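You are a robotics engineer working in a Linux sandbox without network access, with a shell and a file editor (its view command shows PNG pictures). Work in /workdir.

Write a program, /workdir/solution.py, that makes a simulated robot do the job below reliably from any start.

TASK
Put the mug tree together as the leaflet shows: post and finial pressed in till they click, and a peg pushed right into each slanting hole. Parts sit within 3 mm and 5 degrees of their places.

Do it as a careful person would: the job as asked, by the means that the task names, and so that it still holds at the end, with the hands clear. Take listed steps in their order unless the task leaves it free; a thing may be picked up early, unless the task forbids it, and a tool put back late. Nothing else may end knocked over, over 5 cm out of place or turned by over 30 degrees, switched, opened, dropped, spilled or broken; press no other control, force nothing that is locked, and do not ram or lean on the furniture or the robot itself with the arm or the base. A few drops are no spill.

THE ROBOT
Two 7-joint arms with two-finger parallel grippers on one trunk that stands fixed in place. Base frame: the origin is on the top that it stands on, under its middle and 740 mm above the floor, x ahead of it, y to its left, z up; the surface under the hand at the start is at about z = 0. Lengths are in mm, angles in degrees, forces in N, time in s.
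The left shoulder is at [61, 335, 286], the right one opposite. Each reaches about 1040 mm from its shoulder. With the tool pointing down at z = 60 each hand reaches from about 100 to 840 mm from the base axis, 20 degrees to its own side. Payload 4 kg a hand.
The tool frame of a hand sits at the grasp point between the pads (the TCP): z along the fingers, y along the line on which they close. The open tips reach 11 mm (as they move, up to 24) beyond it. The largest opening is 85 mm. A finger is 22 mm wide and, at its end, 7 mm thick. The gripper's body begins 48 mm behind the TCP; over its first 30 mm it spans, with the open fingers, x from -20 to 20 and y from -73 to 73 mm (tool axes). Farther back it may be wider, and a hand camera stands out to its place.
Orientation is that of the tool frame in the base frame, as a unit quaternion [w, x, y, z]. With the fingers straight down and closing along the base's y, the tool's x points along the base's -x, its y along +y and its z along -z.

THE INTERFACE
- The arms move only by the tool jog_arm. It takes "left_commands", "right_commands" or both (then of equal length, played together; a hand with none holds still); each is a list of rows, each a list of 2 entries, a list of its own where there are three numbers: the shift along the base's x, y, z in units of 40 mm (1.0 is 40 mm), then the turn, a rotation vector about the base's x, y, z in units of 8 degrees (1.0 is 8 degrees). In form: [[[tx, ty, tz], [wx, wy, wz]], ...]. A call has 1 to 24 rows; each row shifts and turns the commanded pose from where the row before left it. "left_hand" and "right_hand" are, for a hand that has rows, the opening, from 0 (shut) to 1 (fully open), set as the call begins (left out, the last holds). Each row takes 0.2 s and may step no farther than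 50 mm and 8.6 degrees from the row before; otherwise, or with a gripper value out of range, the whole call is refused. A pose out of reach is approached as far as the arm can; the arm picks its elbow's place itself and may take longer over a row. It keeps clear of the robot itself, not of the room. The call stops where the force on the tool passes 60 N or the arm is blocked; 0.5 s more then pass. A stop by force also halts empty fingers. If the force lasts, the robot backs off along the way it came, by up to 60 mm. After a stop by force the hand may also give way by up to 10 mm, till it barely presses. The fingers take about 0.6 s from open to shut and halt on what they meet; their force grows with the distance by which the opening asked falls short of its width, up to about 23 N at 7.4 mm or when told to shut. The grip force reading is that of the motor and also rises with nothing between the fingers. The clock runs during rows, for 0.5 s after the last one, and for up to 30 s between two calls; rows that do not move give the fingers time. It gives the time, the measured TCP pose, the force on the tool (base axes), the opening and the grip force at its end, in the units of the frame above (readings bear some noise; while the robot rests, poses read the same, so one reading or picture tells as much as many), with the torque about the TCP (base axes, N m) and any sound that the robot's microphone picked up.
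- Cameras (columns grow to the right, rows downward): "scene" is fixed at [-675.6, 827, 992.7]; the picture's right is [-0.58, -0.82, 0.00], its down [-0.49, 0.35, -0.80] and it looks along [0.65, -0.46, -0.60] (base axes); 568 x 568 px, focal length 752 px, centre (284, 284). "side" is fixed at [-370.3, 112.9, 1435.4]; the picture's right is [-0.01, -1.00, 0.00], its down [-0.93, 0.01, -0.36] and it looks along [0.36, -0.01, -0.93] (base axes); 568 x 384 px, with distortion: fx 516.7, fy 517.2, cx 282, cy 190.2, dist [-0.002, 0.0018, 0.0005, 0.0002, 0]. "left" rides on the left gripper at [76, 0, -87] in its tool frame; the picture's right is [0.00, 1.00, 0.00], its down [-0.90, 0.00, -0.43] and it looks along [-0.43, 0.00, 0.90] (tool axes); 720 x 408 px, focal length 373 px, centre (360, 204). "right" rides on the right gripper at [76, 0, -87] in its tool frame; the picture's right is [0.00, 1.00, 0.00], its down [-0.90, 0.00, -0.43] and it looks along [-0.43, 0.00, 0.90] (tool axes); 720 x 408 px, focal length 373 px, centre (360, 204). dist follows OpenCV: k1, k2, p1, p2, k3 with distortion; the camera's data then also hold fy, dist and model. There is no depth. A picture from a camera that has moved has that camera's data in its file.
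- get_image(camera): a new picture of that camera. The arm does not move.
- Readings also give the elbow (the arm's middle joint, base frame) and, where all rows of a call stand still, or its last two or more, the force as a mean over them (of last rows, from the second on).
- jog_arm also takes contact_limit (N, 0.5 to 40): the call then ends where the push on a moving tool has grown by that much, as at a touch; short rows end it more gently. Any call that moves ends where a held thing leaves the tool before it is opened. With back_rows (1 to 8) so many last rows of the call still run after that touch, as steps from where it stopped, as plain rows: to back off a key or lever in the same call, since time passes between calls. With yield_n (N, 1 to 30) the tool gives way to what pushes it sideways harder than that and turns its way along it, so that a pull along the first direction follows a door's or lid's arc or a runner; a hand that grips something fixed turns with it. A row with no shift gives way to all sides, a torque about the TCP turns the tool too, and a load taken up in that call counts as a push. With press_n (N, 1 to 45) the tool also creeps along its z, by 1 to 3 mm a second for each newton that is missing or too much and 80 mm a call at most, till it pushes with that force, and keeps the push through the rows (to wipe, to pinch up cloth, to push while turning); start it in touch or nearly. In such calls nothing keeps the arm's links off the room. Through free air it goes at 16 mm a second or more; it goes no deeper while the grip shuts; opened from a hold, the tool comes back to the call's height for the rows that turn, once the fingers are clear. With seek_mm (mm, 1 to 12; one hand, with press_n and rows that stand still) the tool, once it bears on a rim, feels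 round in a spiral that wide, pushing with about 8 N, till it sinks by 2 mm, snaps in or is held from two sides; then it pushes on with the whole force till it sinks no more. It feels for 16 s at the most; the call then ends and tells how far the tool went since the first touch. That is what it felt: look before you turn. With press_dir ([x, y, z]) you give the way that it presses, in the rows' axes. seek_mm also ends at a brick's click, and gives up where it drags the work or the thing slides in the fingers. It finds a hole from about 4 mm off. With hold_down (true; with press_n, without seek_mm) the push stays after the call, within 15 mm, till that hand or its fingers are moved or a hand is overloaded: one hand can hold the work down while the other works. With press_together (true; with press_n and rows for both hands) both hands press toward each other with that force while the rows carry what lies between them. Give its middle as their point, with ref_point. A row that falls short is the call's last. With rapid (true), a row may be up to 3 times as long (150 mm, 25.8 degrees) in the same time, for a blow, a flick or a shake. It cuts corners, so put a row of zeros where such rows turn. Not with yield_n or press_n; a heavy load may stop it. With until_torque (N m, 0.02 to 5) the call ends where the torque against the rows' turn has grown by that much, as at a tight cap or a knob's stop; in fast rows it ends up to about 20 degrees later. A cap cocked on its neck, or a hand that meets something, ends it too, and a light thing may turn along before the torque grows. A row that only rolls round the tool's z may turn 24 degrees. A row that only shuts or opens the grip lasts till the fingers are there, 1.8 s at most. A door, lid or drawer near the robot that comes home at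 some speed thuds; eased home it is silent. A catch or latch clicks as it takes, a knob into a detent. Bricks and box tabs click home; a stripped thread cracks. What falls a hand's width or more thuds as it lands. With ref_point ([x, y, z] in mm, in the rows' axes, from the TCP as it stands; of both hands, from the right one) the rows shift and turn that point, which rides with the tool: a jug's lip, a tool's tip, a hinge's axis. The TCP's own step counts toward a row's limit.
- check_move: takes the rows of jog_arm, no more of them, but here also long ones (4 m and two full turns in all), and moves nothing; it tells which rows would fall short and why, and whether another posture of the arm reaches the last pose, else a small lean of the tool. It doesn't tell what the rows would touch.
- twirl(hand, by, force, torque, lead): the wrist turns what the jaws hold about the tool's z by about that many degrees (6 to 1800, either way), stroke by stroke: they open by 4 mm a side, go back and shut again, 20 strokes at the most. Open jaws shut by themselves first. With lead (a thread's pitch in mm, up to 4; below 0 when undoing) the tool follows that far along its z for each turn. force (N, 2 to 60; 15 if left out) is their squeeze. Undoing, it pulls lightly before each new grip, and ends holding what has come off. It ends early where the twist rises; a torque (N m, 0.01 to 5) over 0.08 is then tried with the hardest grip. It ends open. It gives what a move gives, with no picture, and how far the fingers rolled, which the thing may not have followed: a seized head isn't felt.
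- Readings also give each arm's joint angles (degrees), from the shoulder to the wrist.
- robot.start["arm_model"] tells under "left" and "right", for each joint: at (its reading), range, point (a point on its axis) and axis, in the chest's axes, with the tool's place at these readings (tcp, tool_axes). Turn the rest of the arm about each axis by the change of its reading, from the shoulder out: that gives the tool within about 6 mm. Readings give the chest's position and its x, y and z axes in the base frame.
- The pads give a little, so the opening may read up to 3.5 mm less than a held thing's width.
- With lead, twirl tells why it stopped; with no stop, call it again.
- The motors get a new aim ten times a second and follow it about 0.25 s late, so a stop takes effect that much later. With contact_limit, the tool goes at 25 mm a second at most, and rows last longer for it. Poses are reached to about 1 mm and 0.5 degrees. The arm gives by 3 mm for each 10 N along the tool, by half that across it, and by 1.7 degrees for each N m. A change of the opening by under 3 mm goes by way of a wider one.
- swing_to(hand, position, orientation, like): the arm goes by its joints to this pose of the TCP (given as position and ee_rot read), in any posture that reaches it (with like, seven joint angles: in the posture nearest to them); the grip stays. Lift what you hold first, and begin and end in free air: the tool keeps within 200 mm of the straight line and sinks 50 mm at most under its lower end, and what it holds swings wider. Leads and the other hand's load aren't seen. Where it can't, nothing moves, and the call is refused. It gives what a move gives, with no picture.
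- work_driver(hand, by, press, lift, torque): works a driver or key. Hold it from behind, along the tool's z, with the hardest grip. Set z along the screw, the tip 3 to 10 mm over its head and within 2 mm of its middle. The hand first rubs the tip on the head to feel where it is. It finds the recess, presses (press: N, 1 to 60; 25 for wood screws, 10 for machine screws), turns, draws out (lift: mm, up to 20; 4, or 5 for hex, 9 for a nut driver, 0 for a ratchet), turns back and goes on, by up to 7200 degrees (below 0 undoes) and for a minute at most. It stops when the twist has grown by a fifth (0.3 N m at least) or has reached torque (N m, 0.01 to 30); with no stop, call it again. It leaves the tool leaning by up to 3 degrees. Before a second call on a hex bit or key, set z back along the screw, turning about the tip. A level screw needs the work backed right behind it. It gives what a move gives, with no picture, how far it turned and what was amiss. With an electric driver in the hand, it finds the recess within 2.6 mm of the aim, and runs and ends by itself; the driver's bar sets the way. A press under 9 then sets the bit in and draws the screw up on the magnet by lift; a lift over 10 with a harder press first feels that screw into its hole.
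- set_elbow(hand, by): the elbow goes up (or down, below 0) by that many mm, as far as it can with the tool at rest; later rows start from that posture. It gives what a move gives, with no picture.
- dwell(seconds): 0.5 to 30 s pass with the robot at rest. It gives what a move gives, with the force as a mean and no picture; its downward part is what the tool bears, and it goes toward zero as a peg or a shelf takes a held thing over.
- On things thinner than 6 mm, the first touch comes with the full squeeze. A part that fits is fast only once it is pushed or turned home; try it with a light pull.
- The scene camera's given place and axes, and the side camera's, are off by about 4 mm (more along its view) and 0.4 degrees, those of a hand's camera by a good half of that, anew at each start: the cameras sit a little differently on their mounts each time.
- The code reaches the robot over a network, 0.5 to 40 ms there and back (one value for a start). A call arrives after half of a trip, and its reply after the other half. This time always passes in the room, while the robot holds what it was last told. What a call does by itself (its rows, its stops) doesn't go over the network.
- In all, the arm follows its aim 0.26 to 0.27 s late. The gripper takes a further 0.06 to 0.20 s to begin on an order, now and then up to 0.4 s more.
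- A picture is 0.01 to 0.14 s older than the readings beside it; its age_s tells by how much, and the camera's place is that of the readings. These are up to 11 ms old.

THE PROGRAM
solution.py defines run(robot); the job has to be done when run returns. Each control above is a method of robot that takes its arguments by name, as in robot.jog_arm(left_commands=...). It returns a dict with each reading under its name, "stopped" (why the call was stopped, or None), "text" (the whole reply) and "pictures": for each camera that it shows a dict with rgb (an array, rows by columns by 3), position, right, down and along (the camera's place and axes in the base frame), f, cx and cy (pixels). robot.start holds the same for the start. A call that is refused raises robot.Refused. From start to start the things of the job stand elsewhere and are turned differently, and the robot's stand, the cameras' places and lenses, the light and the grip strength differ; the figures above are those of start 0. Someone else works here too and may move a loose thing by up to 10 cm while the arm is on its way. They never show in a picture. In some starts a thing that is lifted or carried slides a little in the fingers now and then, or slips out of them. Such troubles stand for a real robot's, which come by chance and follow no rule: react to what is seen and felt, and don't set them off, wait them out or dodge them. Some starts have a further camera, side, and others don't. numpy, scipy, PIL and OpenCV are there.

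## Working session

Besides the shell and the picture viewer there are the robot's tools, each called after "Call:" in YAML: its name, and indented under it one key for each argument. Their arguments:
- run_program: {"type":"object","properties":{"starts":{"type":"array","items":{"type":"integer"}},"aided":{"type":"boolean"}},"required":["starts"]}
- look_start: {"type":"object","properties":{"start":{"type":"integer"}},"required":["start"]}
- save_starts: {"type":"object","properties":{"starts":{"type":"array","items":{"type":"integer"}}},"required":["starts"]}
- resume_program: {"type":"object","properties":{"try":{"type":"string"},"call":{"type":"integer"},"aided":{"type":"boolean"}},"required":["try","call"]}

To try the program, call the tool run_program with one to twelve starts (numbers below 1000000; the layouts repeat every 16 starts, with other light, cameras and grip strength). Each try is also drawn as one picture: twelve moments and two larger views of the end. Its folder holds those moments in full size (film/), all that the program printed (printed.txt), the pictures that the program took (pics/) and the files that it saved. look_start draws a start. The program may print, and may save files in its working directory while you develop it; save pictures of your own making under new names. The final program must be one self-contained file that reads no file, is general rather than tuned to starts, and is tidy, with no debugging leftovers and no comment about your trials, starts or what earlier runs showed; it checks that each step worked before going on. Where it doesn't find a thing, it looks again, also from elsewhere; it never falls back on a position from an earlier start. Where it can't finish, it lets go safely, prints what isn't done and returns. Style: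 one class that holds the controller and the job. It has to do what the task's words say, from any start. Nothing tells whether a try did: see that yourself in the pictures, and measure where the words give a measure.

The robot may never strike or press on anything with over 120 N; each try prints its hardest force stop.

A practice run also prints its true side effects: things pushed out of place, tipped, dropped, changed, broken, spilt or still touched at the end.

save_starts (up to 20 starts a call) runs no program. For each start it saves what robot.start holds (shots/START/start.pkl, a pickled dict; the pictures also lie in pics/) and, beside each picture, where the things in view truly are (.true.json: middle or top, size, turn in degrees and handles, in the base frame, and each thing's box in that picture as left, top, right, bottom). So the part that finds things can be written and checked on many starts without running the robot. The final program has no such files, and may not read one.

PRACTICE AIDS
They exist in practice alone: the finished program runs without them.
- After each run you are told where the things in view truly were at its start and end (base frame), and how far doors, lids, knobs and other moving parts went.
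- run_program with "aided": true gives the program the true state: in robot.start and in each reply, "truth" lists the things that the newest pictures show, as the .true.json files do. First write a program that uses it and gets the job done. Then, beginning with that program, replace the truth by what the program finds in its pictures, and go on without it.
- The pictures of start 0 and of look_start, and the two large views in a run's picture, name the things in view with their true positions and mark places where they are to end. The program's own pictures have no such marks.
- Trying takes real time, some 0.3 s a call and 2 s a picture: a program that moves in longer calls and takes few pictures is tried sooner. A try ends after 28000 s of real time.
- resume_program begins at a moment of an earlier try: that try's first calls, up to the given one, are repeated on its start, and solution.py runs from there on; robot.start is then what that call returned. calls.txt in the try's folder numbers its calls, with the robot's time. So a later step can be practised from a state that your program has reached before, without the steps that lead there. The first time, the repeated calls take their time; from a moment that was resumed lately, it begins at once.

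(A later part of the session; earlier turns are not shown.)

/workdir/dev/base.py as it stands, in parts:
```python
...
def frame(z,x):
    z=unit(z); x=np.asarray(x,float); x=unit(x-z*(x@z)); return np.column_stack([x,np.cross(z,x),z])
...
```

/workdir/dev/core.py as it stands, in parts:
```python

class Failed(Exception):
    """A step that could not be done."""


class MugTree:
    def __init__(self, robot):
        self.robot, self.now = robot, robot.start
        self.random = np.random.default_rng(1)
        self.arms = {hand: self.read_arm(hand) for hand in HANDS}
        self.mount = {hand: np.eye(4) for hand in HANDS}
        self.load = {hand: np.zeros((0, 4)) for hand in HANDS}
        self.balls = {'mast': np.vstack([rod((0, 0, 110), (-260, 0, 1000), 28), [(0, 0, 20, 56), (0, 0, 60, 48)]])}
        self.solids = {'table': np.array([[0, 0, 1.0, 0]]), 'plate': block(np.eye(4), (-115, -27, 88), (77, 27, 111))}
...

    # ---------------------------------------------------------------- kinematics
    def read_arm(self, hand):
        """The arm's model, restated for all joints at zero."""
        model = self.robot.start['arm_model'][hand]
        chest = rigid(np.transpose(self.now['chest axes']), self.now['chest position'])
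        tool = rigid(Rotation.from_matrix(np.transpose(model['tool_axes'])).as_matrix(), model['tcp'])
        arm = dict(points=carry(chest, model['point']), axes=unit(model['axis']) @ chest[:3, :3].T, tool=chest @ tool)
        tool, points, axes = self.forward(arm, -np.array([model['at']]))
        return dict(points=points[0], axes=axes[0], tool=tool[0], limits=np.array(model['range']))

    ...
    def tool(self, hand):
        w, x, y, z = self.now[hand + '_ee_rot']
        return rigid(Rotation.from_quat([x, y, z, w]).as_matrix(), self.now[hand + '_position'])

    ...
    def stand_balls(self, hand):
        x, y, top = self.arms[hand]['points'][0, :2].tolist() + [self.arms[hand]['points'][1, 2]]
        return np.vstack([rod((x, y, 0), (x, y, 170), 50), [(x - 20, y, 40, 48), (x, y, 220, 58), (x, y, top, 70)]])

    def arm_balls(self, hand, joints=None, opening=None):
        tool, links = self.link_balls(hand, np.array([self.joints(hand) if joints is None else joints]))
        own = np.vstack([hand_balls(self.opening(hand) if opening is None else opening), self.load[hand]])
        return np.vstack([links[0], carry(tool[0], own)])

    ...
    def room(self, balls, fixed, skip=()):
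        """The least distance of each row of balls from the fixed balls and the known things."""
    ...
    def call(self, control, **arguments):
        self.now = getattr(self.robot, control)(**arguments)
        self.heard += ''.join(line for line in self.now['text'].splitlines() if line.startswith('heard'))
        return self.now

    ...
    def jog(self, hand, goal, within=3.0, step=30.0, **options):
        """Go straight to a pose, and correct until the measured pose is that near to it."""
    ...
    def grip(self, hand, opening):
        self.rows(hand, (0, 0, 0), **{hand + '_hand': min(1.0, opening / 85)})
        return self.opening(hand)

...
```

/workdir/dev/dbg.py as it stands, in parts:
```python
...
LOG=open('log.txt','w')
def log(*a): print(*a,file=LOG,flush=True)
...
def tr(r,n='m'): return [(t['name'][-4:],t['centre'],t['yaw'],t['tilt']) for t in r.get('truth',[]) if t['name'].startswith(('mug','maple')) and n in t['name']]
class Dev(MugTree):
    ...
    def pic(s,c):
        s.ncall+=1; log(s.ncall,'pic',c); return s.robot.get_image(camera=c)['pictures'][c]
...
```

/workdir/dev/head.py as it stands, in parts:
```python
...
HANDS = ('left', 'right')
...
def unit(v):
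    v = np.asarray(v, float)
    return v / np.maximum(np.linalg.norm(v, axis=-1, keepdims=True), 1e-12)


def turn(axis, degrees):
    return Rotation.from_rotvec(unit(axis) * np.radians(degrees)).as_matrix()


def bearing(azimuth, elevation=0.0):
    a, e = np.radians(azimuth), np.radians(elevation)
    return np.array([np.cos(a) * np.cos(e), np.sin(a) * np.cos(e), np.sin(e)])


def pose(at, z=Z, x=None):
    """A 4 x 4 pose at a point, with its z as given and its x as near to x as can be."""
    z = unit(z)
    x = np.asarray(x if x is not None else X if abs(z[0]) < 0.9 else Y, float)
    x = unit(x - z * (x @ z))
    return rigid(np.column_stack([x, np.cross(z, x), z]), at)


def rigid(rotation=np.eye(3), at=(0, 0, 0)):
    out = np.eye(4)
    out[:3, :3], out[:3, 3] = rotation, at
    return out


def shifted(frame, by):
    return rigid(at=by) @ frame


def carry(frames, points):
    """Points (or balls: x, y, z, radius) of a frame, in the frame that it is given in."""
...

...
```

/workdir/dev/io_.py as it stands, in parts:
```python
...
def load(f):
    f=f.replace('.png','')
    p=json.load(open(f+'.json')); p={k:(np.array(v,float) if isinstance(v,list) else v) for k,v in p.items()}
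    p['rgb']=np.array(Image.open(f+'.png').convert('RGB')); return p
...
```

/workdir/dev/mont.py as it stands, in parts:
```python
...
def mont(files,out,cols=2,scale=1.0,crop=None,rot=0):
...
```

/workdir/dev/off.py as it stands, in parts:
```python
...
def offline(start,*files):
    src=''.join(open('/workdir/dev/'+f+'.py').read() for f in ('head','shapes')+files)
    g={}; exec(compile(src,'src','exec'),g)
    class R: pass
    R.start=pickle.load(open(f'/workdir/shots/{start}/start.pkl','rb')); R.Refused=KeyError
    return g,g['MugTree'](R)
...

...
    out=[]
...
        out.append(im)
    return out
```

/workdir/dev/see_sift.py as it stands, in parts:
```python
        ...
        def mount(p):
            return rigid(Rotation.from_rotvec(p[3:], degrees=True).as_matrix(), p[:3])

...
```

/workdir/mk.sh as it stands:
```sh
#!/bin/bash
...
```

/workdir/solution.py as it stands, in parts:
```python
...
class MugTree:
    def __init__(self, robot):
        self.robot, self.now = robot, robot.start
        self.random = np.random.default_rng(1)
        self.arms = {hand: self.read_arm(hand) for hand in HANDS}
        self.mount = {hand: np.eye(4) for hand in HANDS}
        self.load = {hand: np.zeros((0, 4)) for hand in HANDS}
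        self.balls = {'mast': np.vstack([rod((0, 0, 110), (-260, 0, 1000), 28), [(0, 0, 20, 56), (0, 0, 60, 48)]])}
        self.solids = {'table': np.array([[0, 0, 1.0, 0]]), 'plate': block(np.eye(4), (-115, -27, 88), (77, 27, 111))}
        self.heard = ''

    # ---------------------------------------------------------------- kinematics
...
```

View /workdir/v/m.png

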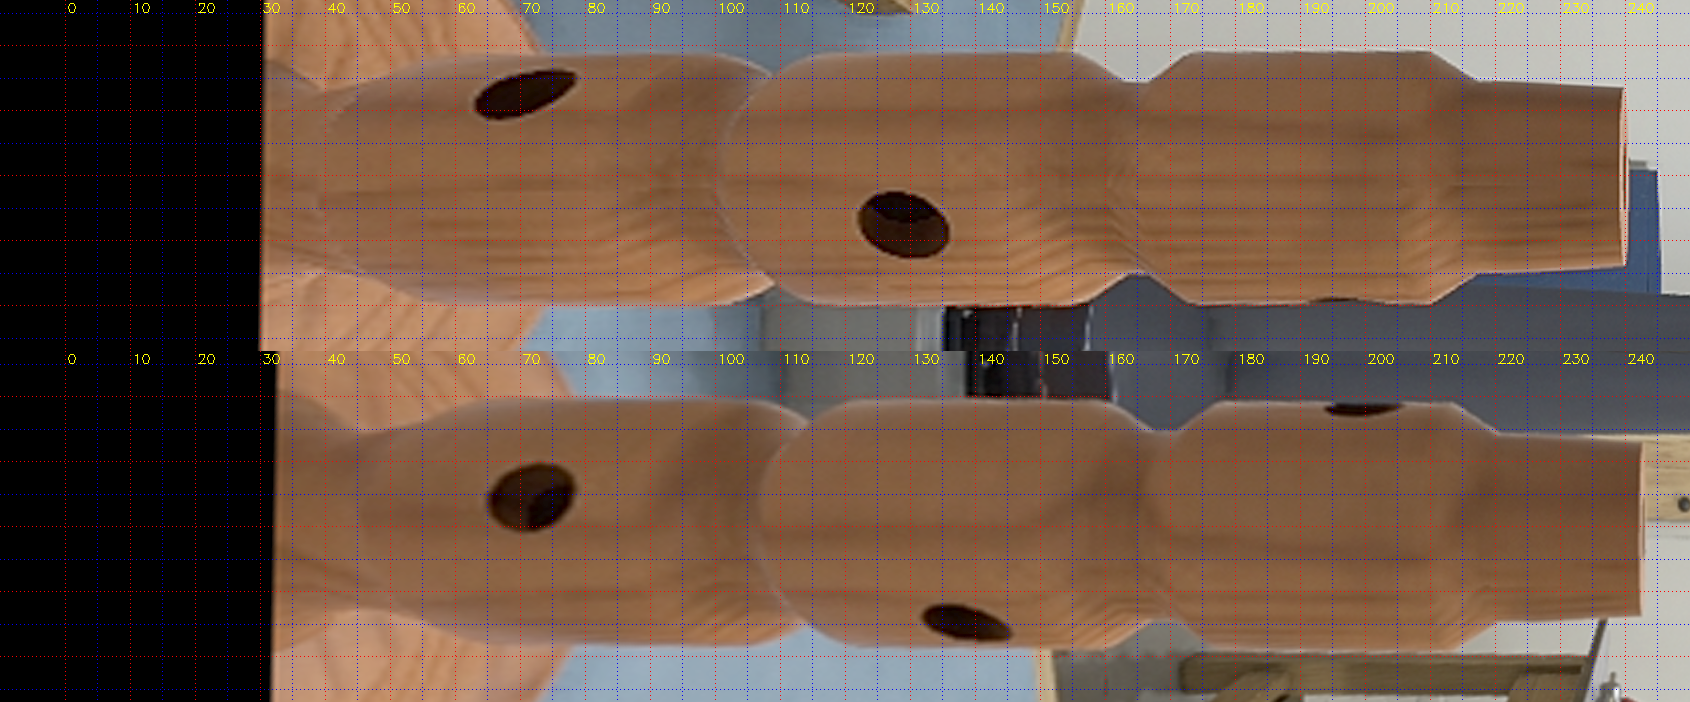

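Call:
resume_program:
  try: "011_start0"
  call: 56
  aided: true

```text
start 0: the program ran to its end; ended at 193 s after 107 calls; force stops 0; side effects: mt post is still touched; mt peg5 is still touched; picture: runs/016_start0/film.png
truly, at the start (base frame, mm): mug tree foot middle [175.0, 17.0, 11.0], turned 95.0 degrees; maple peg middle [3.0, 221.0, 45.0], turned -81.0 degrees; maple peg middle [11.0, 167.0, 45.0], turned -81.0 degrees; maple peg middle [57.0, 229.0, 45.0], turned -81.0 degrees; maple peg middle [65.0, 176.0, 45.0], turned -81.0 degrees; maple peg middle [111.0, 238.0, 45.0], turned -81.0 degrees; maple peg middle [120.0, 184.0, 45.0], turned -81.0 degrees; mug tree post middle [232.0, -262.0, 120.0], turned 161.0 degrees; maple finial middle [0.0, -144.0, 24.0], turned -46.0 degrees; leaflet middle [447.0, 570.0, 133.0], turned -90.0 degrees; leaflet middle [427.0, -17.0, 133.0], turned -83.0 degrees; yellow pen blank middle [255.0, 420.0, 40.0], turned -90.0 degrees; end bushing middle [207.0, 420.0, 27.0], turned -90.0 degrees; purple pen blank middle [255.0, 720.0, 44.0], turned -90.0 degrees; right peg board middle [183.0, 420.0, 20.0], turned -90.0 degrees; black spacer middle [159.0, 420.0, 25.0], turned -90.0 degrees
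truly, at the end (base frame, mm): mug tree foot middle [175.0, 17.0, 11.0], turned 95.0 degrees; maple peg middle [3.0, 221.0, 45.0], turned -81.0 degrees; maple peg middle [11.0, 167.0, 45.0], turned -81.0 degrees; maple peg middle [57.0, 229.0, 45.0], turned -81.0 degrees; maple peg middle [65.0, 176.0, 45.0], turned -81.0 degrees; maple peg middle [111.0, 238.0, 45.0], turned -81.0 degrees; maple peg middle [225.0, 65.0, 171.0], turned -164.0 degrees; mug tree post middle [175.0, 17.0, 126.0], turned 160.0 degrees; maple finial middle [0.0, -144.0, 24.0], turned -46.0 degrees; leaflet middle [427.0, -17.0, 133.0], turned -83.0 degrees; post board middle [128.0, -130.0, 9.0], turned -90.0 degrees; dowel board middle [61.0, 202.0, 9.0], turned -81.0 degrees; knurled mandrel nut middle [198.0, 345.0, 8.0], turned -90.0 degrees; yellow pen blank middle [255.0, 420.0, 40.0], turned -90.0 degrees; end bushing middle [207.0, 420.0, 27.0], turned -90.0 degrees; black spacer middle [159.0, 420.0, 25.0], turned -90.0 degrees
```

```bash
cd /workdir && grep -E '^d |^\[|heard' runs/016_start0/log.txt | cut -c1-150
```

```text
d hold [0. 0. 0.] F [0.06 0.56 0.2 ] FR [-1.1, -3.5, 12.7] [175.1, 15.9, 243.9]  15.0
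d start (0.5, 1) [0.43 0.28 0.79] F [-0.8   0.21  0.35] FR [-1.6, -3.0, 13.4] [175.1, 16.0, 243.9]  15.0
d    end False [-17.72   0.32   0.88] F [-0.62 -0.01 -0.8 ] FR [-2.0, -2.4, 12.8] [175.1, 16.1, 243.8]  14.5
d     more [-19.43   0.76   0.83] F [-0.12 -0.62 -0.74] FR [-1.9, -2.8, 12.9] [175.1, 16.1, 243.8]  14.5
d     more [-20.9    0.52   0.52] F [-0.82 -0.23 -1.03] FR [-1.6, -3.7, 12.1] [175.2, 16.1, 243.8]  14.5
d     more [-22.17   0.62   1.02] F [ 1.37 -1.16 -1.95] FR [-0.8, -2.6, 12.2] [175.1, 16.2, 243.8]  14.5
d     more [-23.73   0.65   0.89] F [-0.35  0.31  0.44] FR [-1.1, -3.3, 12.8] [175.1, 16.2, 243.8]  14.5
d     more [-25.54   0.36   1.12] F [ 2.6   0.41 -0.11] FR [-1.1, -2.2, 13.0] [175.1, 16.1, 243.8]  14.5
d     more [-25.54   0.58   1.01] F [ 4.41  0.08 -0.58] FR [-2.0, -3.5, 12.7] [175.0, 16.1, 243.8]  14.5
d     more [-25.69   0.18   1.67] F [ 8.13  0.71 -0.42] FR [-0.8, -3.3, 13.4] [174.9, 16.0, 243.8]  14.5
d     more [-25.55  -0.09   1.59] F [ 9.37 -0.36  0.13] FR [-1.5, -3.3, 12.9] [174.9, 16.0, 243.8]  14.5
d     more [-25.85  -0.46   1.42] F [14.03  0.02  1.02] FR [-1.8, -3.0, 12.7] [174.8, 15.9, 243.8]  14.5
[(' peg', [207.0, 44.0, 165.0], -164.0, 59), ('post', [174.0, 16.0, 126.0], 160.0, 0)]
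[(' peg', [220.0, 56.0, 175.0], -164.0, 59), ('post', [175.0, 16.0, 126.0], 160.0, 0)]
d start (2, 1) [0.02 2.1  0.68] F [ 0.34  0.24 -0.08] FR [-1.1, -2.5, 12.7] [175.1, 16.2, 243.8]  14.5
d    end False [-17.99   1.99   1.27] F [ 0.49 -1.85 -0.75] FR [-1.2, -2.0, 13.4] [175.0, 16.3, 243.9]  14.5
[(' peg', [211.0, 49.0, 169.0], -165.0, 59), ('post', [175.0, 17.0, 126.0], 160.0, 0)]
[(' peg', [223.0, 59.0, 178.0], -165.0, 59), ('post', [175.0, 17.0, 126.0], 160.0, 0)]
d start (-1, 1) [ 0.24 -0.86  0.55] F [-0.22 -0.5  -0.33] FR [-1.0, -2.1, 12.2] [175.1, 16.4, 243.9]  14.5
d    end False [-13.04  -2.85   0.48] F [11.06  0.4   0.2 ] FR [-1.3, -2.6, 12.8] [174.8, 16.1, 243.9]  14.5
[(' peg', [217.0, 51.0, 170.0], -166.0, 58), ('post', [174.0, 17.0, 126.0], 160.0, 0)]
[(' peg', [222.0, 55.0, 174.0], -166.0, 59), ('post', [175.0, 17.0, 126.0], 160.0, 0)]
d start (0.5, -0.5) [ 0.11  0.74 -0.53] F [0.32 0.01 0.28] FR [-1.2, -2.0, 12.8] [175.1, 16.4, 243.9]  14.5
d    end False [-12.92  -0.26  -0.28] F [10.6   0.42  0.69] FR [-1.6, -2.6, 12.0] [174.8, 16.2, 243.8]  14.5
[(' peg', [216.0, 52.0, 170.0], -166.0, 58), ('post', [174.0, 17.0, 126.0], 160.0, 0)]
[(' peg', [221.0, 57.0, 173.0], -166.0, 58), ('post', [175.0, 17.0, 126.0], 160.0, 0)]
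d start (0.5, 3) [0.39 0.81 3.24] F [0.04 0.14 0.09] FR [-1.3, -1.9, 12.8] [175.1, 16.4, 243.8]  14.5
d    end False [-17.65   0.52   3.03] F [ 0.21 -1.42 -1.16] FR [-1.5, -2.6, 12.1] [175.1, 16.5, 243.8]  14.5
[(' peg', [212.0, 49.0, 170.0], -165.0, 58), ('post', [175.0, 17.0, 126.0], 160.0, 0)]
[(' peg', [223.0, 59.0, 179.0], -165.0, 58), ('post', [175.0, 17.0, 126.0], 160.0, 0)]
d start (-2, 1) [ 0.09 -2.03  1.22] F [ 0.13 -0.21  0.04] FR [-0.9, -2.5, 12.3] [175.1, 16.5, 243.8]  14.5
d    end False [-13.06  -3.46   1.19] F [10.78  1.02  0.25] FR [-1.6, -3.8, 11.9] [174.9, 16.2, 243.8]  14.5
[(' peg', [218.0, 51.0, 170.0], -166.0, 57), ('post', [174.0, 17.0, 126.0], 160.0, 0)]
[(' peg', [222.0, 56.0, 174.0], -166.0, 57), ('post', [175.0, 17.0, 126.0], 160.0, 0)]
d start (3, 1) [0.13 2.66 0.97] F [-0.13  0.21 -0.04] FR [-1.3, -2.2, 11.8] [175.1, 16.5, 243.8]  14.5
d    end False [-17.67   3.56   1.54] F [-0.46  0.04 -0.08] FR [-2.8, -3.0, 11.8] [175.1, 16.5, 243.8]  14.5
[(' peg', [210.0, 56.0, 165.0], -164.0, 51), ('post', [175.0, 17.0, 126.0], 160.0, 0)]
[(' peg', [222.0, 66.0, 174.0], -164.0, 51), ('post', [175.0, 17.0, 126.0], 160.0, 0)]
d start (0.5, -1.5) [ 0.16 -0.13 -1.59] F [-0.06  0.85  0.04] FR [-1.6, -2.0, 12.0] [175.1, 16.5, 243.8]  14.5
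d    end False [-17.25   0.52  -1.24] F [-0.58  0.59  0.1 ] FR [-1.5, -1.8, 11.8] [175.1, 16.5, 243.8]  14.5
[(' peg', [214.0, 55.0, 163.0], -164.0, 51), ('post', [175.0, 17.0, 126.0], 160.0, 0)]
[(' peg', [225.0, 65.0, 171.0], -164.0, 51), ('post', [175.0, 17.0, 126.0], 160.0, 0)]
```

```bash
cd /workdir && cp dev/see.py dev/see_sift.py && cat > dev/shapes.py <<'EOF'


def ramp(value, zero, one):
    return np.clip((value - zero) / (one - zero), 0, 1)


def turned(wood, *profile):
    """A part off the lathe, from the (height, radius) corners of its profile; its z runs up from the tenon's end."""
    corners = np.array([(profile[0][0], 0), *profile, (profile[-1][0], 0)], float)
    rings = np.vstack([np.column_stack([np.linspace(a, b, count), np.tile(unit(b - a), (count, 1))])
                       for a, b in zip(corners, corners[1:]) for count in [int(np.linalg.norm(b - a) / 1.5) + 2]])
    height, radius, rise, spread = rings.T[..., None, None]
    round_ = np.array([bearing(angle) for angle in range(0, 361, 6)])
    skin = np.concatenate([radius * round_ + height * Z, rise * round_ - spread * Z], 2)
    return dict(wood=wood, profile=corners[1:-1].T, length=corners[-1, 0], skin=skin, rims=np.zeros((0, 9)))


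def girth(shape, heights):
    return np.interp(heights, *shape['profile'], left=-1, right=-1)


def drilled(shape, holes, radius):
    """The shape with the rims of holes (poses at their mouths): points, ways into the hole and surface normals."""
    rims = [shape['rims']]
    for hole in holes:
        spokes = np.array([bearing(angle) for angle in range(0, 360, 10)]) @ hole[:3, :3].T
        points, normals = hole[:3, 3] + radius * spokes, np.tile(Z, (len(spokes), 1))
        if hole[2, 2] < 0.99:
            for _ in range(4):
                points += hole[:3, 2] * (BARREL - np.hypot(*points[:, :2].T))[:, None]
            normals = unit(points * (1, 1, 0))
        rims.append(np.hstack([points, unit(np.roll(points, 1, 0) - np.roll(points, -1, 0)), normals]))
    return dict(shape, rims=np.vstack(rims))


BARREL, SLANT, PEG_DEPTH, POST_SEAT, FINIAL_DEPTH = 19.0, 30.0, 17.0, 6.0, 10.0
FOOT_PROFILE = [(0, 62), (3, 66), (13, 66), (18, 63), (22, 55)]
POST_PROFILE = [(0, 8.5), (1, 9.7), (16, 9.7), (16.01, 22), (21, 22), (44, 13.5), (65, 19), (102, 19), (110, 14.3),
                (113, 14.3), (120, 19), (157, 19), (165, 14.3), (168, 14.3), (175, 19), (212, 19), (219, 14.5),
                (240, 13.3)]
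HOLES = [pose(BARREL * bearing(angle) + (96 + 55 * level) * Z, bearing(angle, SLANT), Z)
         for level in range(3) for angle in (60 * level, 60 * level + 180)]
FOOT = drilled(turned('cherry', *FOOT_PROFILE), [rigid(at=22 * Z)], 10)
POST = drilled(turned('cherry', *POST_PROFILE), [rigid(at=240 * Z)], 5)
TRUNK = drilled(turned('cherry', *FOOT_PROFILE, *[(s + POST_SEAT, r) for s, r in POST_PROFILE[3:]]), [rigid(at=246 * Z)], 5)
PEG = turned('maple', (0, 3.8), (1, 4.75), (22, 4.75), (29, 6.5), (70, 6.5), (75, 5.5), (80, 8), (85, 8), (89, 3.5))
FINIAL = turned('maple', (0, 3.9), (1, 4.85), (10, 4.85), (10.01, 12.5), (13, 12.5), (17, 8.7), (24, 14), (36, 14), (47, 1.5))


def outline(shape, eye):
    """The points of a shape's outline as seen from the eye, each with the way that leads off the wood."""
    skin = shape['skin']
    facing = (skin[..., 3:] * (eye - skin[..., :3])).sum(2)
    found = []
    for a, b in ((np.s_[1:], np.s_[:-1]), (np.s_[:, 1:], np.s_[:, :-1])):
        cut = facing[a] * facing[b] < 0
        share = facing[a][cut] / (facing[a][cut] - facing[b][cut])
        found.append(skin[a][cut] + share[:, None] * (skin[b][cut] - skin[a][cut]))
    edge, rims = np.vstack(found), shape['rims']
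    rims = rims[(unit(eye - rims[:, :3]) * rims[:, 6:]).sum(1) > 0.3]
    rims = np.hstack([rims[:, :3], np.cross(unit(eye - rims[:, :3]), rims[:, 3:6])])
    steps = np.geomspace(1.5, 260, 70)
    keep = []
    for points, ahead in ((edge, np.append(steps, -steps)), (rims, steps)):
        ray = points[:, None, :3] + unit(eye - points[:, None, :3]) * ahead[:, None]
        keep.append(~(np.hypot(ray[..., 0], ray[..., 1]) < girth(shape, ray[..., 2]) - 0.2).any(1))
    return np.vstack([edge[keep[0]], rims[keep[1]]]), np.arange(keep[0].sum() + keep[1].sum()) >= keep[0].sum()
EOF
cat > dev/see.py <<'EOF'

    # ---------------------------------------------------------------- pictures

    def view(self, hand, picture):
        """A hand camera's picture, sorted into colours; 'seen' marks where the robot doesn't hide the room."""
        axes = Rotation.from_matrix(np.column_stack([picture['right'], picture['down'], picture['along']]))
        view = dict(hand=hand, given=rigid(axes.as_matrix(), picture['position']), focal=picture['f'],
                    centre=np.array([picture['cx'], picture['cy']]) - 0.5, rgb=picture['rgb'].astype(np.float32))
        smooth = cv2.GaussianBlur(view['rgb'], (0, 0), 0.7) + 2
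        tint = np.log(smooth[..., ::2] / smooth[..., 1:2])
        if hand not in self.table_tint:
            cells = np.stack(np.meshgrid(np.arange(0, 400, 5), np.arange(-500, 500, 5), [0]), -1).reshape(-1, 3)
            cells = self.sample(np.dstack([tint, smooth[..., 1]]), self.project(view, cells))
            cells = cells[cells[:, 2] > 50, :2]
            blue = cells[:, 1] - cells[:, 0]
            self.table_tint[hand] = np.median(cells[blue > np.percentile(blue, 90) - 0.12], axis=0)
        red, blue = np.moveaxis(tint - self.table_tint[hand], 2, 0)
        warm, yellow = red - 0.18, -0.17 - blue
        depth, hue = np.hypot(warm, yellow), np.degrees(np.arctan2(warm, yellow))
        lit = ramp(smooth.max(2), 25, 45)
        view['table'] = ramp(np.hypot(red, blue), 0.14, 0.09) * lit
        view['paper'] = ramp(depth, 0.14, 0.09) * ramp(smooth[..., 1], 70, 100)
        view['cherry'] = ramp(depth, 0.25, 0.38) * ramp(abs(hue - 47), 12, 8) * lit
        view['oak'] = ramp(depth, 0.30, 0.38) * ramp(abs(hue - 31), 9, 5) * lit
        view['maple'] = ramp(abs(depth - 0.26), 0.16, 0.10) * ramp(abs(hue - 19), 15, 9) * lit
        seen = np.ones(lit.shape, np.float32)
        seen[(smooth.max(2) < 62) & (depth < 0.25)] = 0
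        robot = np.vstack([self.balls['mast'], self.arm_balls(self.other(hand))] + [self.stand_balls(h) for h in HANDS])
        view['seen'], view['robot'] = seen, robot
        return view

    def camera(self, view):
        return view['given'] @ self.mount[view['hand']]

    def project(self, view, points):
        local = carry(np.linalg.inv(self.camera(view)), points)
        return np.where(local[..., 2:] > 20, view['centre'] + view['focal'] * local[..., :2] / np.maximum(local[..., 2:], 20), -99)

    @staticmethod
    def sample(image, pixels):
        flat = np.asarray(pixels, np.float32).reshape(-1, 2)
        values = cv2.remap(image, np.resize(flat, (len(flat) // 1000 + 1, 1000, 2)), None, cv2.INTER_LINEAR)
        return values.reshape((-1,) + image.shape[2:])[:len(flat)].reshape(pixels.shape[:-1] + image.shape[2:])

    def edges(self, view, shape, frame, reach):
        """Points of the outline that the view should show, their normals and the pixels at which they were found."""
        edge, is_rim = outline(shape, carry(np.linalg.inv(frame), self.camera(view)[:3, 3]))
        points = carry(frame, edge[:, :3])
        pixels = self.project(view, points)
        normals = unit(self.project(view, points + 0.1 * edge[:, 3:] @ frame[:3, :3].T) - pixels)
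        keep = np.unique(np.round(pixels / 3) @ (1, 5000), return_index=True)[1]
        keep = keep[self.sample(view['seen'], pixels[keep] - 2 * normals[keep]) > 0.5]
        keep = keep[np.all(abs(pixels[keep] - view['centre']) < view['centre'] - 4, axis=1)]
        points, pixels, normals, is_rim = points[keep], pixels[keep], normals[keep], is_rim[keep]
        offsets = np.arange(-reach - 2, reach + 2.1, 0.5)
        lines = pixels[:, None] + offsets[:, None] * normals[:, None]
        colour = np.mean([self.sample(view['rgb'], lines + side * normals[:, None, ::-1] * (1, -1)) for side in (-0.8, 0, 0.8)], 0)
        wood, light = self.sample(view[shape['wood']], lines), colour.sum(2) + 10
        step = np.linalg.norm(colour[:, 2:] - colour[:, :-2], axis=2)
        darker = ramp(light[:, 8:] / light[:, :-8], 0.75, 0.55)
        other = np.where(is_rim[:, None], darker, np.maximum(darker, 1 - wood[:, 8:]))
        peak = (step[:, 3:-3] >= step[:, 2:-4]) & (step[:, 3:-3] >= step[:, 4:-2])
        score = np.minimum(step[:, 3:-3], 40) * peak * wood[:, :-8] * other * (1 - 0.3 * abs(offsets[4:-4]) / reach)
        best, rows = score.argmax(1), np.arange(len(points))
        before, at, after = (step[rows, best + k] for k in (2, 3, 4))
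        offset = offsets[best + 4] + 0.25 * (after - before) / np.maximum(2 * at - before - after, 1e-3)
        return dict(points=points, normals=normals, at=pixels + offset[:, None] * normals, rim=is_rim,
                    found=score[rows, best] > 4)

    def fit(self, views, bodies, reaches=(9, 6, 4, 2.5, 2), learn=False):
        """Fit outlines to the views. A body is a shape, its pose and how far (mm, degrees) that may be off.

        The cameras' mounts are fitted along. Gives the poses and the share of each outline that was found."""
        size, mounts = 12 + 7 * len(bodies), dict(self.mount)
        centred = [(frame @ rigid(at=shape['length'] / 2 * Z), rigid(at=-shape['length'] / 2 * Z)) for shape, frame, _ in bodies]
        prior = np.diag(np.concatenate([np.zeros(12)] + [np.append(doubt, 0.4) ** -2.0 for _, _, doubt in bodies]))
        prior[:12, :12] = np.linalg.inv(self.mount_doubt)
        state, frames = np.zeros(size), [frame for _, frame, _ in bodies]
        for reach in reaches:
            marks = [(k, view, self.edges(view, body[0], frames[k], reach), np.linalg.inv(frames[k]))
                     for k, body in enumerate(bodies) for view in views]
            for _ in range(3):
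                normal, slope, tally = prior.copy(), prior @ state, np.zeros((len(bodies), 2))
                for k, view, mark, inverse in marks:
                    first, own, found = 6 * HANDS.index(view['hand']), 12 + 7 * k, mark['found']
                    body = carry(inverse, mark['points'][found])
                    between = np.linalg.inv(self.camera(view)) @ frames[k]
                    local, normals = carry(between, body), mark['normals'][found]
                    plane = local[:, :2] / local[:, 2:]
                    miss = ((view['centre'] + view['focal'] * plane - mark['at'][found]) * normals).sum(1) + state[own + 6]
                    pull = np.column_stack([normals, -(plane * normals).sum(1)]) * view['focal'] / local[:, 2:]
                    turned_pull = pull @ between[:3, :3]
                    jac = np.zeros((len(miss), size))
                    jac[:, first:first + 6] = -np.hstack([pull, np.radians(np.cross(local, pull))])
                    jac[:, own:own + 3], jac[:, own + 6] = pull @ (np.linalg.inv(self.camera(view)) @ centred[k][0])[:3, :3], 1
                    jac[:, own + 3:own + 6] = np.radians(np.cross(body + centred[k][1][:3, 3], turned_pull))
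                    weight = 4 * min(1, 25 / max(len(miss), 1)) / (1 + (miss / (0.3 * reach)) ** 2) ** 2
                    normal += jac.T @ (jac * weight[:, None])
                    slope += jac.T @ (miss * weight)
                    tally[k] += (abs(miss) < 1.2).sum(), len(found)
                    mark['miss'] = miss
                state -= np.linalg.solve(normal, slope)
                self.mount = {hand: mounts[hand] @ nudge(state[6 * k:6 * k + 6]) for k, hand in enumerate(HANDS)}
                frames = [middle @ nudge(state[12 + 7 * k:18 + 7 * k]) @ back for k, (middle, back) in enumerate(centred)]
        shares = tally[:, 0] / np.maximum(tally[:, 1], 20)
        self.dbg = dict(marks=marks, state=state, tally=tally, mount=self.mount, sd=np.sqrt(np.diag(np.linalg.inv(normal))))
        if learn and shares.min() > 0.4:
            self.mount_doubt = np.linalg.inv(normal)[:12, :12] + np.diag(np.tile([0.2] * 3 + [0.04] * 3, 2) ** 2)
        else:
            self.mount = mounts
        return frames, shares
EOF
python3 - <<'EOF'
s=open('/workdir/dev/core.py').read()
a,b=s.split("\n\nclass Failed(Exception):")
a+='''

def nudge(by):
    """A small change of pose: a shift (mm) and a rotation vector (degrees)."""
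    return rigid(Rotation.from_rotvec(by[3:], degrees=True).as_matrix(), by[:3])
'''
open('/workdir/dev/head.py','w').write(a)
b=b.replace("        self.heard = ''\n","        self.heard, self.table_tint = '', {}\n        self.mount_doubt = np.diag(np.tile([1.5, 1.5, 3.5, 0.2, 0.2, 0.2], 2) ** 2)\n",1)
open('/workdir/dev/core.py','w').write("\n\nclass Failed(Exception):"+b)
s=open('/workdir/dev/off.py').read()
s=s.replace("for f in files)","for f in ('head','shapes')+files)")
s+='''
def overlay(s,views,crop=None,k=2):
    """pictures with the last fit's marks"""
    out=[]
    for v in views:
        im=cv2.resize(v['rgb'].astype(np.uint8),None,fx=k,fy=k,interpolation=cv2.INTER_CUBIC); allp=[]
        keep=s.mount; s.mount=s.dbg['mount']
        for _,w,m,_ in s.dbg['marks']:
            if w is not v: continue
            p=s.project(v,m['points']); ok=np.zeros(len(p),bool); ok[m['found']]=abs(m['miss'])<1.2; allp.append(p)
            for q,o in zip(p,ok): cv2.circle(im,tuple(int(round(x)) for x in ((q+0.5)*k-0.5)*16),16,(0,255,0) if o else (255,0,0),-1,cv2.LINE_AA,4)
        s.mount=keep
        if crop and sum(map(len,allp)):
            c=(np.vstack(allp).min(0)+np.vstack(allp).max(0))/2*k; im=cv2.getRectSubPix(im,crop,tuple(c))
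        out.append(im)
    return out
'''
open('/workdir/dev/off.py','w').write(s)
open('/workdir/mk.sh','w').write('''#!/bin/bash
cat dev/head.py dev/shapes.py dev/core.py dev/see.py dev/dbg.py $(for f in "$@"; do echo dev/$f.py; done) > solution.py; python3 -m py_compile solution.py
''')
EOF
cat > t15.py <<'EOF'
import sys; sys.path.insert(0,'dev')
from off import *
g,s=offline(0,'core','see'); globals().update({k:v for k,v in g.items() if not k.startswith('__')})
s.view('left',load('runs/011_start0/pics/067_left')); s.view('right',load('runs/011_start0/pics/056_right')); print(s.table_tint)
fs=sorted(f for f in glob.glob('runs/007_start0/pics/*.png') if '000_' not in f)+['runs/011_start0/pics/'+f for f in('056_right','067_left','068_right')]
V=[s.view('left' if 'left' in f else 'right',load(f)) for f in fs]
t=time.time()
fr,sh=s.fit(V,[(drilled(TRUNK,HOLES,5),rigid(turn(Z,160),(175,16.5,0)),(3,3,.05,.05,.05,5))],learn=True)
print(time.time()-t,fr[0][:3,3],np.degrees(np.arctan2(fr[0][1,0],fr[0][0,0])),sh,s.dbg['state'],s.dbg['sd'])
mont(overlay(s,V,(400,816)),'v/m.png',6,0.75)
pickle.dump((s.mount,s.mount_doubt,s.table_tint),open('dev/cal0.pkl','wb'))
EOF
python3 t15.py
```

```text
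{'left': array([-0.17,  0.12], dtype=float32), 'right': array([-0.18,  0.12], dtype=float32)}
0.6521625518798828 [174.52  17.01  -0.02] 154.99778206513292 [0.65] [-0.64  0.63  3.55 -0.15  0.07  0.3   0.11 -2.61  2.57 -0.22 -0.21 -0.29  0.68 -0.36 -0.02  0.02  0.03 -5.   -0.59] [0.24 0.27 0.23 0.07 0.07 0.07 0.23 0.31 0.31 0.07 0.07 0.06 0.08 0.06 0.05 0.03 0.03 1.12 0.06]
```

View /workdir/v/m.png

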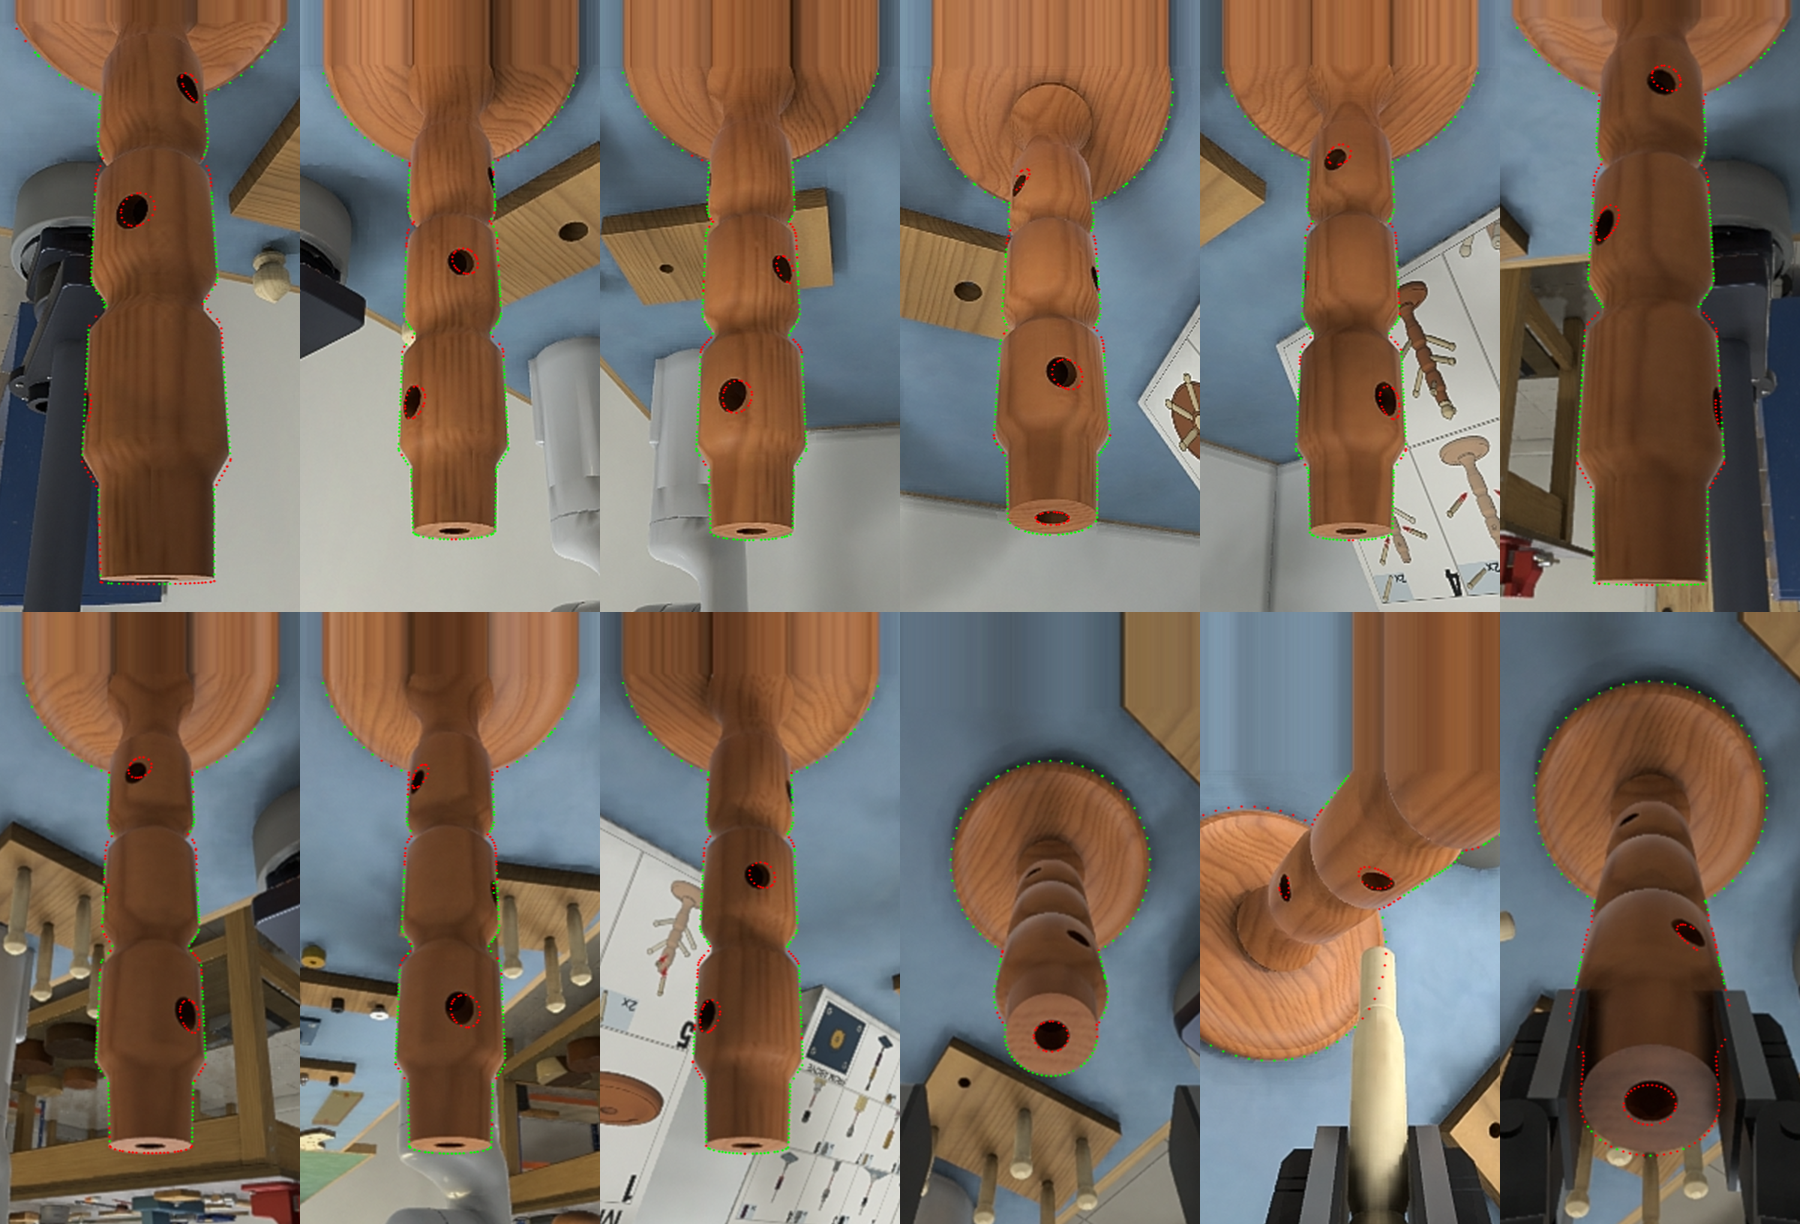

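```bash
cd /workdir && sed -i 's/np.cross(unit(eye - rims\[:, :3\]), rims\[:, 3:6\])/np.cross(rims[:, 3:6], unit(eye - rims[:, :3]))/' dev/shapes.py && python3 t15.py && cat > t16.py <<'EOF'
exec(open('t15.py').read().split("mont(")[0])
from scipy.optimize import least_squares
def rays(s,marks,rim):
    out=[]
    for k,v,m,_ in marks:
        sel=m['found']&(m['rim']==rim); d=np.column_stack([(m['at'][sel]-v['centre'])/v['focal'],np.ones(sel.sum())])
        z=carry(np.linalg.inv(s.camera(v)),m['points'][sel])[:,2]; out.append((v,d,z))
    return out
def sd2(prof,P):
    a,b=prof[:-1],prof[1:]; q=P[...,None,:]; t=np.clip(((q-a)*(b-a)).sum(-1)/((b-a)**2).sum(-1),0,1)
    d=np.linalg.norm(q-a-t[...,None]*(b-a),axis=-1).min(-1)
    return np.where(P[...,1]<np.interp(P[...,0],prof[:,0],prof[:,1],-1,-1),-d,d)
R=rays(s,s.dbg['marks'],False); H=rays(s,s.dbg['marks'],True)
names='f1s f2s f2r f3r w0s b1a b1b w1a w1b b2a b2b w2a w2b b3a b3b ns nr tr wr br w0r h0 h1 h2 hr sl yaw x y dil'.split()
p0=np.array([13,18,63,55,50,71,108,116,119,126,163,171,174,181,218,225,14.5,13.3,14.3,19,13.5,96,151,206,5,30,160,174.6,16.8,0.])
def res(p):
    d=dict(zip(names,p)); G=type('G',(),d)
    prof=np.array([(0,0),(0,62),(3,66),(G.f1s,66),(G.f2s,G.f2r),(22,G.f3r),(22.01,22),(27,22),(G.w0s,G.w0r),(G.b1a,G.br),(G.b1b,G.br),(G.w1a,G.wr),(G.w1b,G.wr),(G.b2a,G.br),(G.b2b,G.br),(G.w2a,G.wr),(G.w2b,G.wr),(G.b3a,G.br),(G.b3b,G.br),(G.ns,G.nr),(246,G.tr),(246.001,0)])
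    out=[]
    def cam(v):
        k=HANDS.index(v['hand']); return np.linalg.inv(rigid(turn(Z,G.yaw),(G.x,G.y,0)))@s.camera(v)@nudge(p[len(names)+6*k:len(names)+6*k+6])
    for v,d,z in R:
        P=carry(cam(v),d[:,None]*(z[:,None]+np.linspace(-4,4,9))[...,None])
        out.append(sd2(prof,np.stack([P[...,2],np.hypot(P[...,0],P[...,1])],-1)).min(1)*v['focal']/z-G.dil)
    for v,d,z in H:
        C=cam(v); D=d@C[:3,:3].T; o=C[:3,3]; P=o+D*z[:,None]; top=P[:,2]>240
        a=(D[:,:2]**2).sum(1); b=D[:,:2]@o[:2]; t=(-b-np.sqrt(np.maximum(b*b-a*(o[:2]@o[:2]-G.br**2),0)))/a; Q=o+D*t[:,None]
        dist=np.min([np.linalg.norm(np.cross(Q-(G.br*bearing(A)+h*Z),bearing(A,G.sl)),axis=1)+1000*(Q@bearing(A)<0) for l,h in enumerate((G.h0,G.h1,G.h2)) for A in (60*l,60*l+180)],0)
        out.append(((dist-G.hr)*v['focal']/z+G.dil)[~top])
    return np.concatenate(out+[(p[:len(names)]-p0)/5,p[len(names):]/5])
r=least_squares(res,np.append(p0,np.zeros(12)),loss='cauchy',f_scale=0.4,diff_step=None,x_scale=1,max_nfev=25)
print({n:round(float(v),2) for n,v in zip(names,r.x)},r.x[len(names):]+s.dbg['state'][:12],np.median(abs(r.fun)))
EOF
python3 t16.py
```

```text
{'left': array([-0.17,  0.12], dtype=float32), 'right': array([-0.18,  0.12], dtype=float32)}
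0.6340858936309814 [174.6   17.    -0.01] 159.9654032118015 [0.75] [-0.4   0.61  2.88 -0.16  0.03  0.34 -0.16 -1.96  2.35 -0.1  -0.17 -0.29  0.55 -0.36 -0.01  0.01  0.   -0.03 -0.45] [0.23 0.27 0.22 0.07 0.07 0.06 0.23 0.25 0.29 0.06 0.07 0.07 0.07 0.06 0.05 0.03 0.04 0.36 0.06]
{'left': array([-0.17,  0.12], dtype=float32), 'right': array([-0.18,  0.12], dtype=float32)}
0.6526269912719727 [174.6   17.    -0.01] 159.9654032118015 [0.75] [-0.4   0.61  2.88 -0.16  0.03  0.34 -0.16 -1.96  2.35 -0.1  -0.17 -0.29  0.55 -0.36 -0.01  0.01  0.   -0.03 -0.45] [0.23 0.27 0.22 0.07 0.07 0.06 0.23 0.25 0.29 0.06 0.07 0.07 0.07 0.06 0.05 0.03 0.04 0.36 0.06]
{'f1s': 11.73, 'f2s': 17.6, 'f2r': 62.34, 'f3r': 55.0, 'w0s': 50.0, 'b1a': 71.0, 'b1b': 109.26, 'w1a': 115.73, 'w1b': 119.32, 'b2a': 125.23, 'b2b': 162.95, 'w2a': 170.66, 'w2b': 174.11, 'b3a': 182.61, 'b3b': 216.96, 'ns': 223.62, 'nr': 14.65, 'tr': 13.48, 'wr': 14.22, 'br': 18.94, 'w0r': 13.5, 'h0': 97.44, 'h1': 151.46, 'h2': 205.25, 'hr': 4.61, 'sl': 34.98, 'yaw': 160.17, 'x': 174.68, 'y': 17.04, 'dil': -0.38} [-0.33  0.82  2.9  -0.08  0.03  0.31  0.15 -2.14  2.32 -0.08 -0.25 -0.25] 0.25405805315525926
```

```bash
cd /workdir && cat > dev/e4.py <<'EOF'
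def run(robot):
    s=Dev.__new__(Dev); s.robot=robot; s.now=robot.start; s.heard=''
    A=40; u=bearing(A,30); w=bearing(A+90); v=np.cross(u,w); M=np.array([u,w,v])
    s.call('dwell',seconds=0.5); T0=s.tool('left'); p0=T0[:3,3]
    def rep(n=''):
        s.pic('right'); r=s.call('dwell',seconds=0.5); print('d',n,M@(s.tool('left')[:3,3]-p0),'F',M@s.now['left_force'],s.heard,[x[1:] for x in tr(r) if x[1][2]>100],file=LOG)
    still=[[[0,0,0],[0,0,0]]]
    s.call('jog_arm',right_commands=still*5,press_n=12,hold_down=True); rep('hold')
    s.jog('left',shifted(T0,0.7*w+1.3*v),0.6)
    s.rows('left',-26.5*u,step=2); rep('in')
    for k in range(6): s.rows('left',2*v); rep('up')
    s.rows('left',-2*u); rep('push')
    s.grip('left',34); rep('open'); s.rows('left',-40*s.tool('left')[:3,2],step=10); rep('away'); s.pic('left')
    s.call('dwell',seconds=5); rep('later')
EOF
./mk.sh e4
```

```text
(no output)
```

Call:
resume_program:
  try: "011_start0"
  call: 56
  aided: true

```text
start 0: the program ran to its end; ended at 128 s after 42 calls; force stops 0; side effects: mt post is still touched; picture: runs/017_start0/film.png
truly, at the start (base frame, mm): mug tree foot middle [175.0, 17.0, 11.0], turned 95.0 degrees; maple peg middle [3.0, 221.0, 45.0], turned -81.0 degrees; maple peg middle [11.0, 167.0, 45.0], turned -81.0 degrees; maple peg middle [57.0, 229.0, 45.0], turned -81.0 degrees; maple peg middle [65.0, 176.0, 45.0], turned -81.0 degrees; maple peg middle [111.0, 238.0, 45.0], turned -81.0 degrees; maple peg middle [120.0, 184.0, 45.0], turned -81.0 degrees; mug tree post middle [232.0, -262.0, 120.0], turned 161.0 degrees; maple finial middle [0.0, -144.0, 24.0], turned -46.0 degrees; leaflet middle [447.0, 570.0, 133.0], turned -90.0 degrees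; leaflet middle [427.0, -17.0, 133.0], turned -83.0 degrees; yellow pen blank middle [255.0, 420.0, 40.0], turned -90.0 degrees; end bushing middle [207.0, 420.0, 27.0], turned -90.0 degrees; purple pen blank middle [255.0, 720.0, 44.0], turned -90.0 degrees; right peg board middle [183.0, 420.0, 20.0], turned -90.0 degrees; black spacer middle [159.0, 420.0, 25.0], turned -90.0 degrees
truly, at the end (base frame, mm): mug tree foot middle [173.0, 17.0, 11.0], turned 95.0 degrees; maple peg middle [3.0, 221.0, 45.0], turned -81.0 degrees; maple peg middle [11.0, 167.0, 45.0], turned -81.0 degrees; maple peg middle [57.0, 229.0, 45.0], turned -81.0 degrees; maple peg middle [65.0, 176.0, 45.0], turned -81.0 degrees; maple peg middle [111.0, 238.0, 45.0], turned -81.0 degrees; maple peg middle [206.0, 47.0, 164.0], turned -168.0 degrees; mug tree post middle [174.0, 17.0, 126.0], turned 160.0 degrees; maple finial middle [0.0, -144.0, 24.0], turned -46.0 degrees; leaflet middle [427.0, -17.0, 133.0], turned -83.0 degrees; post board middle [128.0, -130.0, 9.0], turned -90.0 degrees; dowel board middle [61.0, 202.0, 9.0], turned -81.0 degrees; knurled mandrel nut middle [198.0, 345.0, 8.0], turned -90.0 degrees; yellow pen blank middle [255.0, 420.0, 40.0], turned -90.0 degrees; end bushing middle [207.0, 420.0, 27.0], turned -90.0 degrees; black spacer middle [159.0, 420.0, 25.0], turned -90.0 degrees
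```

```bash
cd /workdir && grep -E '^d |^\[|heard' $(ls -d runs/*|tail -1)/log.txt | cut -c1-190; ls -d runs/*|tail -1
```

```text
d hold [0. 0. 0.] F [0.06 0.56 0.2 ]  [([224.0, 59.0, 177.0], -162.0, 60), ([175.0, 16.0, 126.0], 160.0, 0)]
d in [-25.32   0.39   2.49] F [ 3.22 -0.25 -0.01]  [([207.0, 44.0, 166.0], -162.0, 58), ([175.0, 16.0, 126.0], 160.0, 0)]
d up [-25.81   0.43   3.93] F [ 4.56 -1.32 -2.4 ]  [([206.0, 44.0, 166.0], -162.0, 57), ([174.0, 16.0, 126.0], 160.0, 0)]
d up [-25.93  -0.16   5.73] F [ 2.51 -2.32 -2.72]  [([206.0, 43.0, 167.0], -162.0, 56), ([174.0, 16.0, 126.0], 160.0, 0)]
d up [-26.04  -0.51   7.18] F [ 2.17 -2.63 -4.37]  [([206.0, 43.0, 168.0], -162.0, 55), ([174.0, 16.0, 126.0], 160.0, 0)]
d up [-25.87  -0.31   7.66] F [ 2.02 -3.44 -7.17]  [([205.0, 43.0, 168.0], -162.0, 54), ([174.0, 16.0, 126.0], 160.0, 0)]
d up [-26.08  -0.57  10.09] F [ 0.12 -3.8  -7.  ]  [([205.0, 43.0, 169.0], -163.0, 52), ([174.0, 17.0, 126.0], 160.0, 0)]
d up [-26.03  -0.67  10.87] F [ 0.38 -3.54 -9.34]  [([205.0, 43.0, 169.0], -164.0, 52), ([174.0, 17.0, 126.0], 160.0, 0)]
d push [-26.48  -0.36  11.13] F [ 3.76 -2.78 -9.45]  [([204.0, 43.0, 169.0], -163.0, 51), ([173.0, 17.0, 126.0], 160.0, 0)]
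d open [-28.72   0.94  14.73] F [ 0.72 -0.16 -0.07]  [([206.0, 47.0, 164.0], -168.0, 61), ([173.0, 17.0, 126.0], 160.0, 0)]
d away [ 5.67 -9.79 32.52] F [-0.24  0.05  0.02]  [([206.0, 47.0, 164.0], -168.0, 61), ([173.0, 17.0, 126.0], 160.0, 0)]
d later [ 5.72 -9.79 32.61] F [-0.17 -0.72 -0.13]  [([206.0, 47.0, 164.0], -168.0, 61), ([174.0, 17.0, 126.0], 160.0, 0)]
runs/017_start0
```

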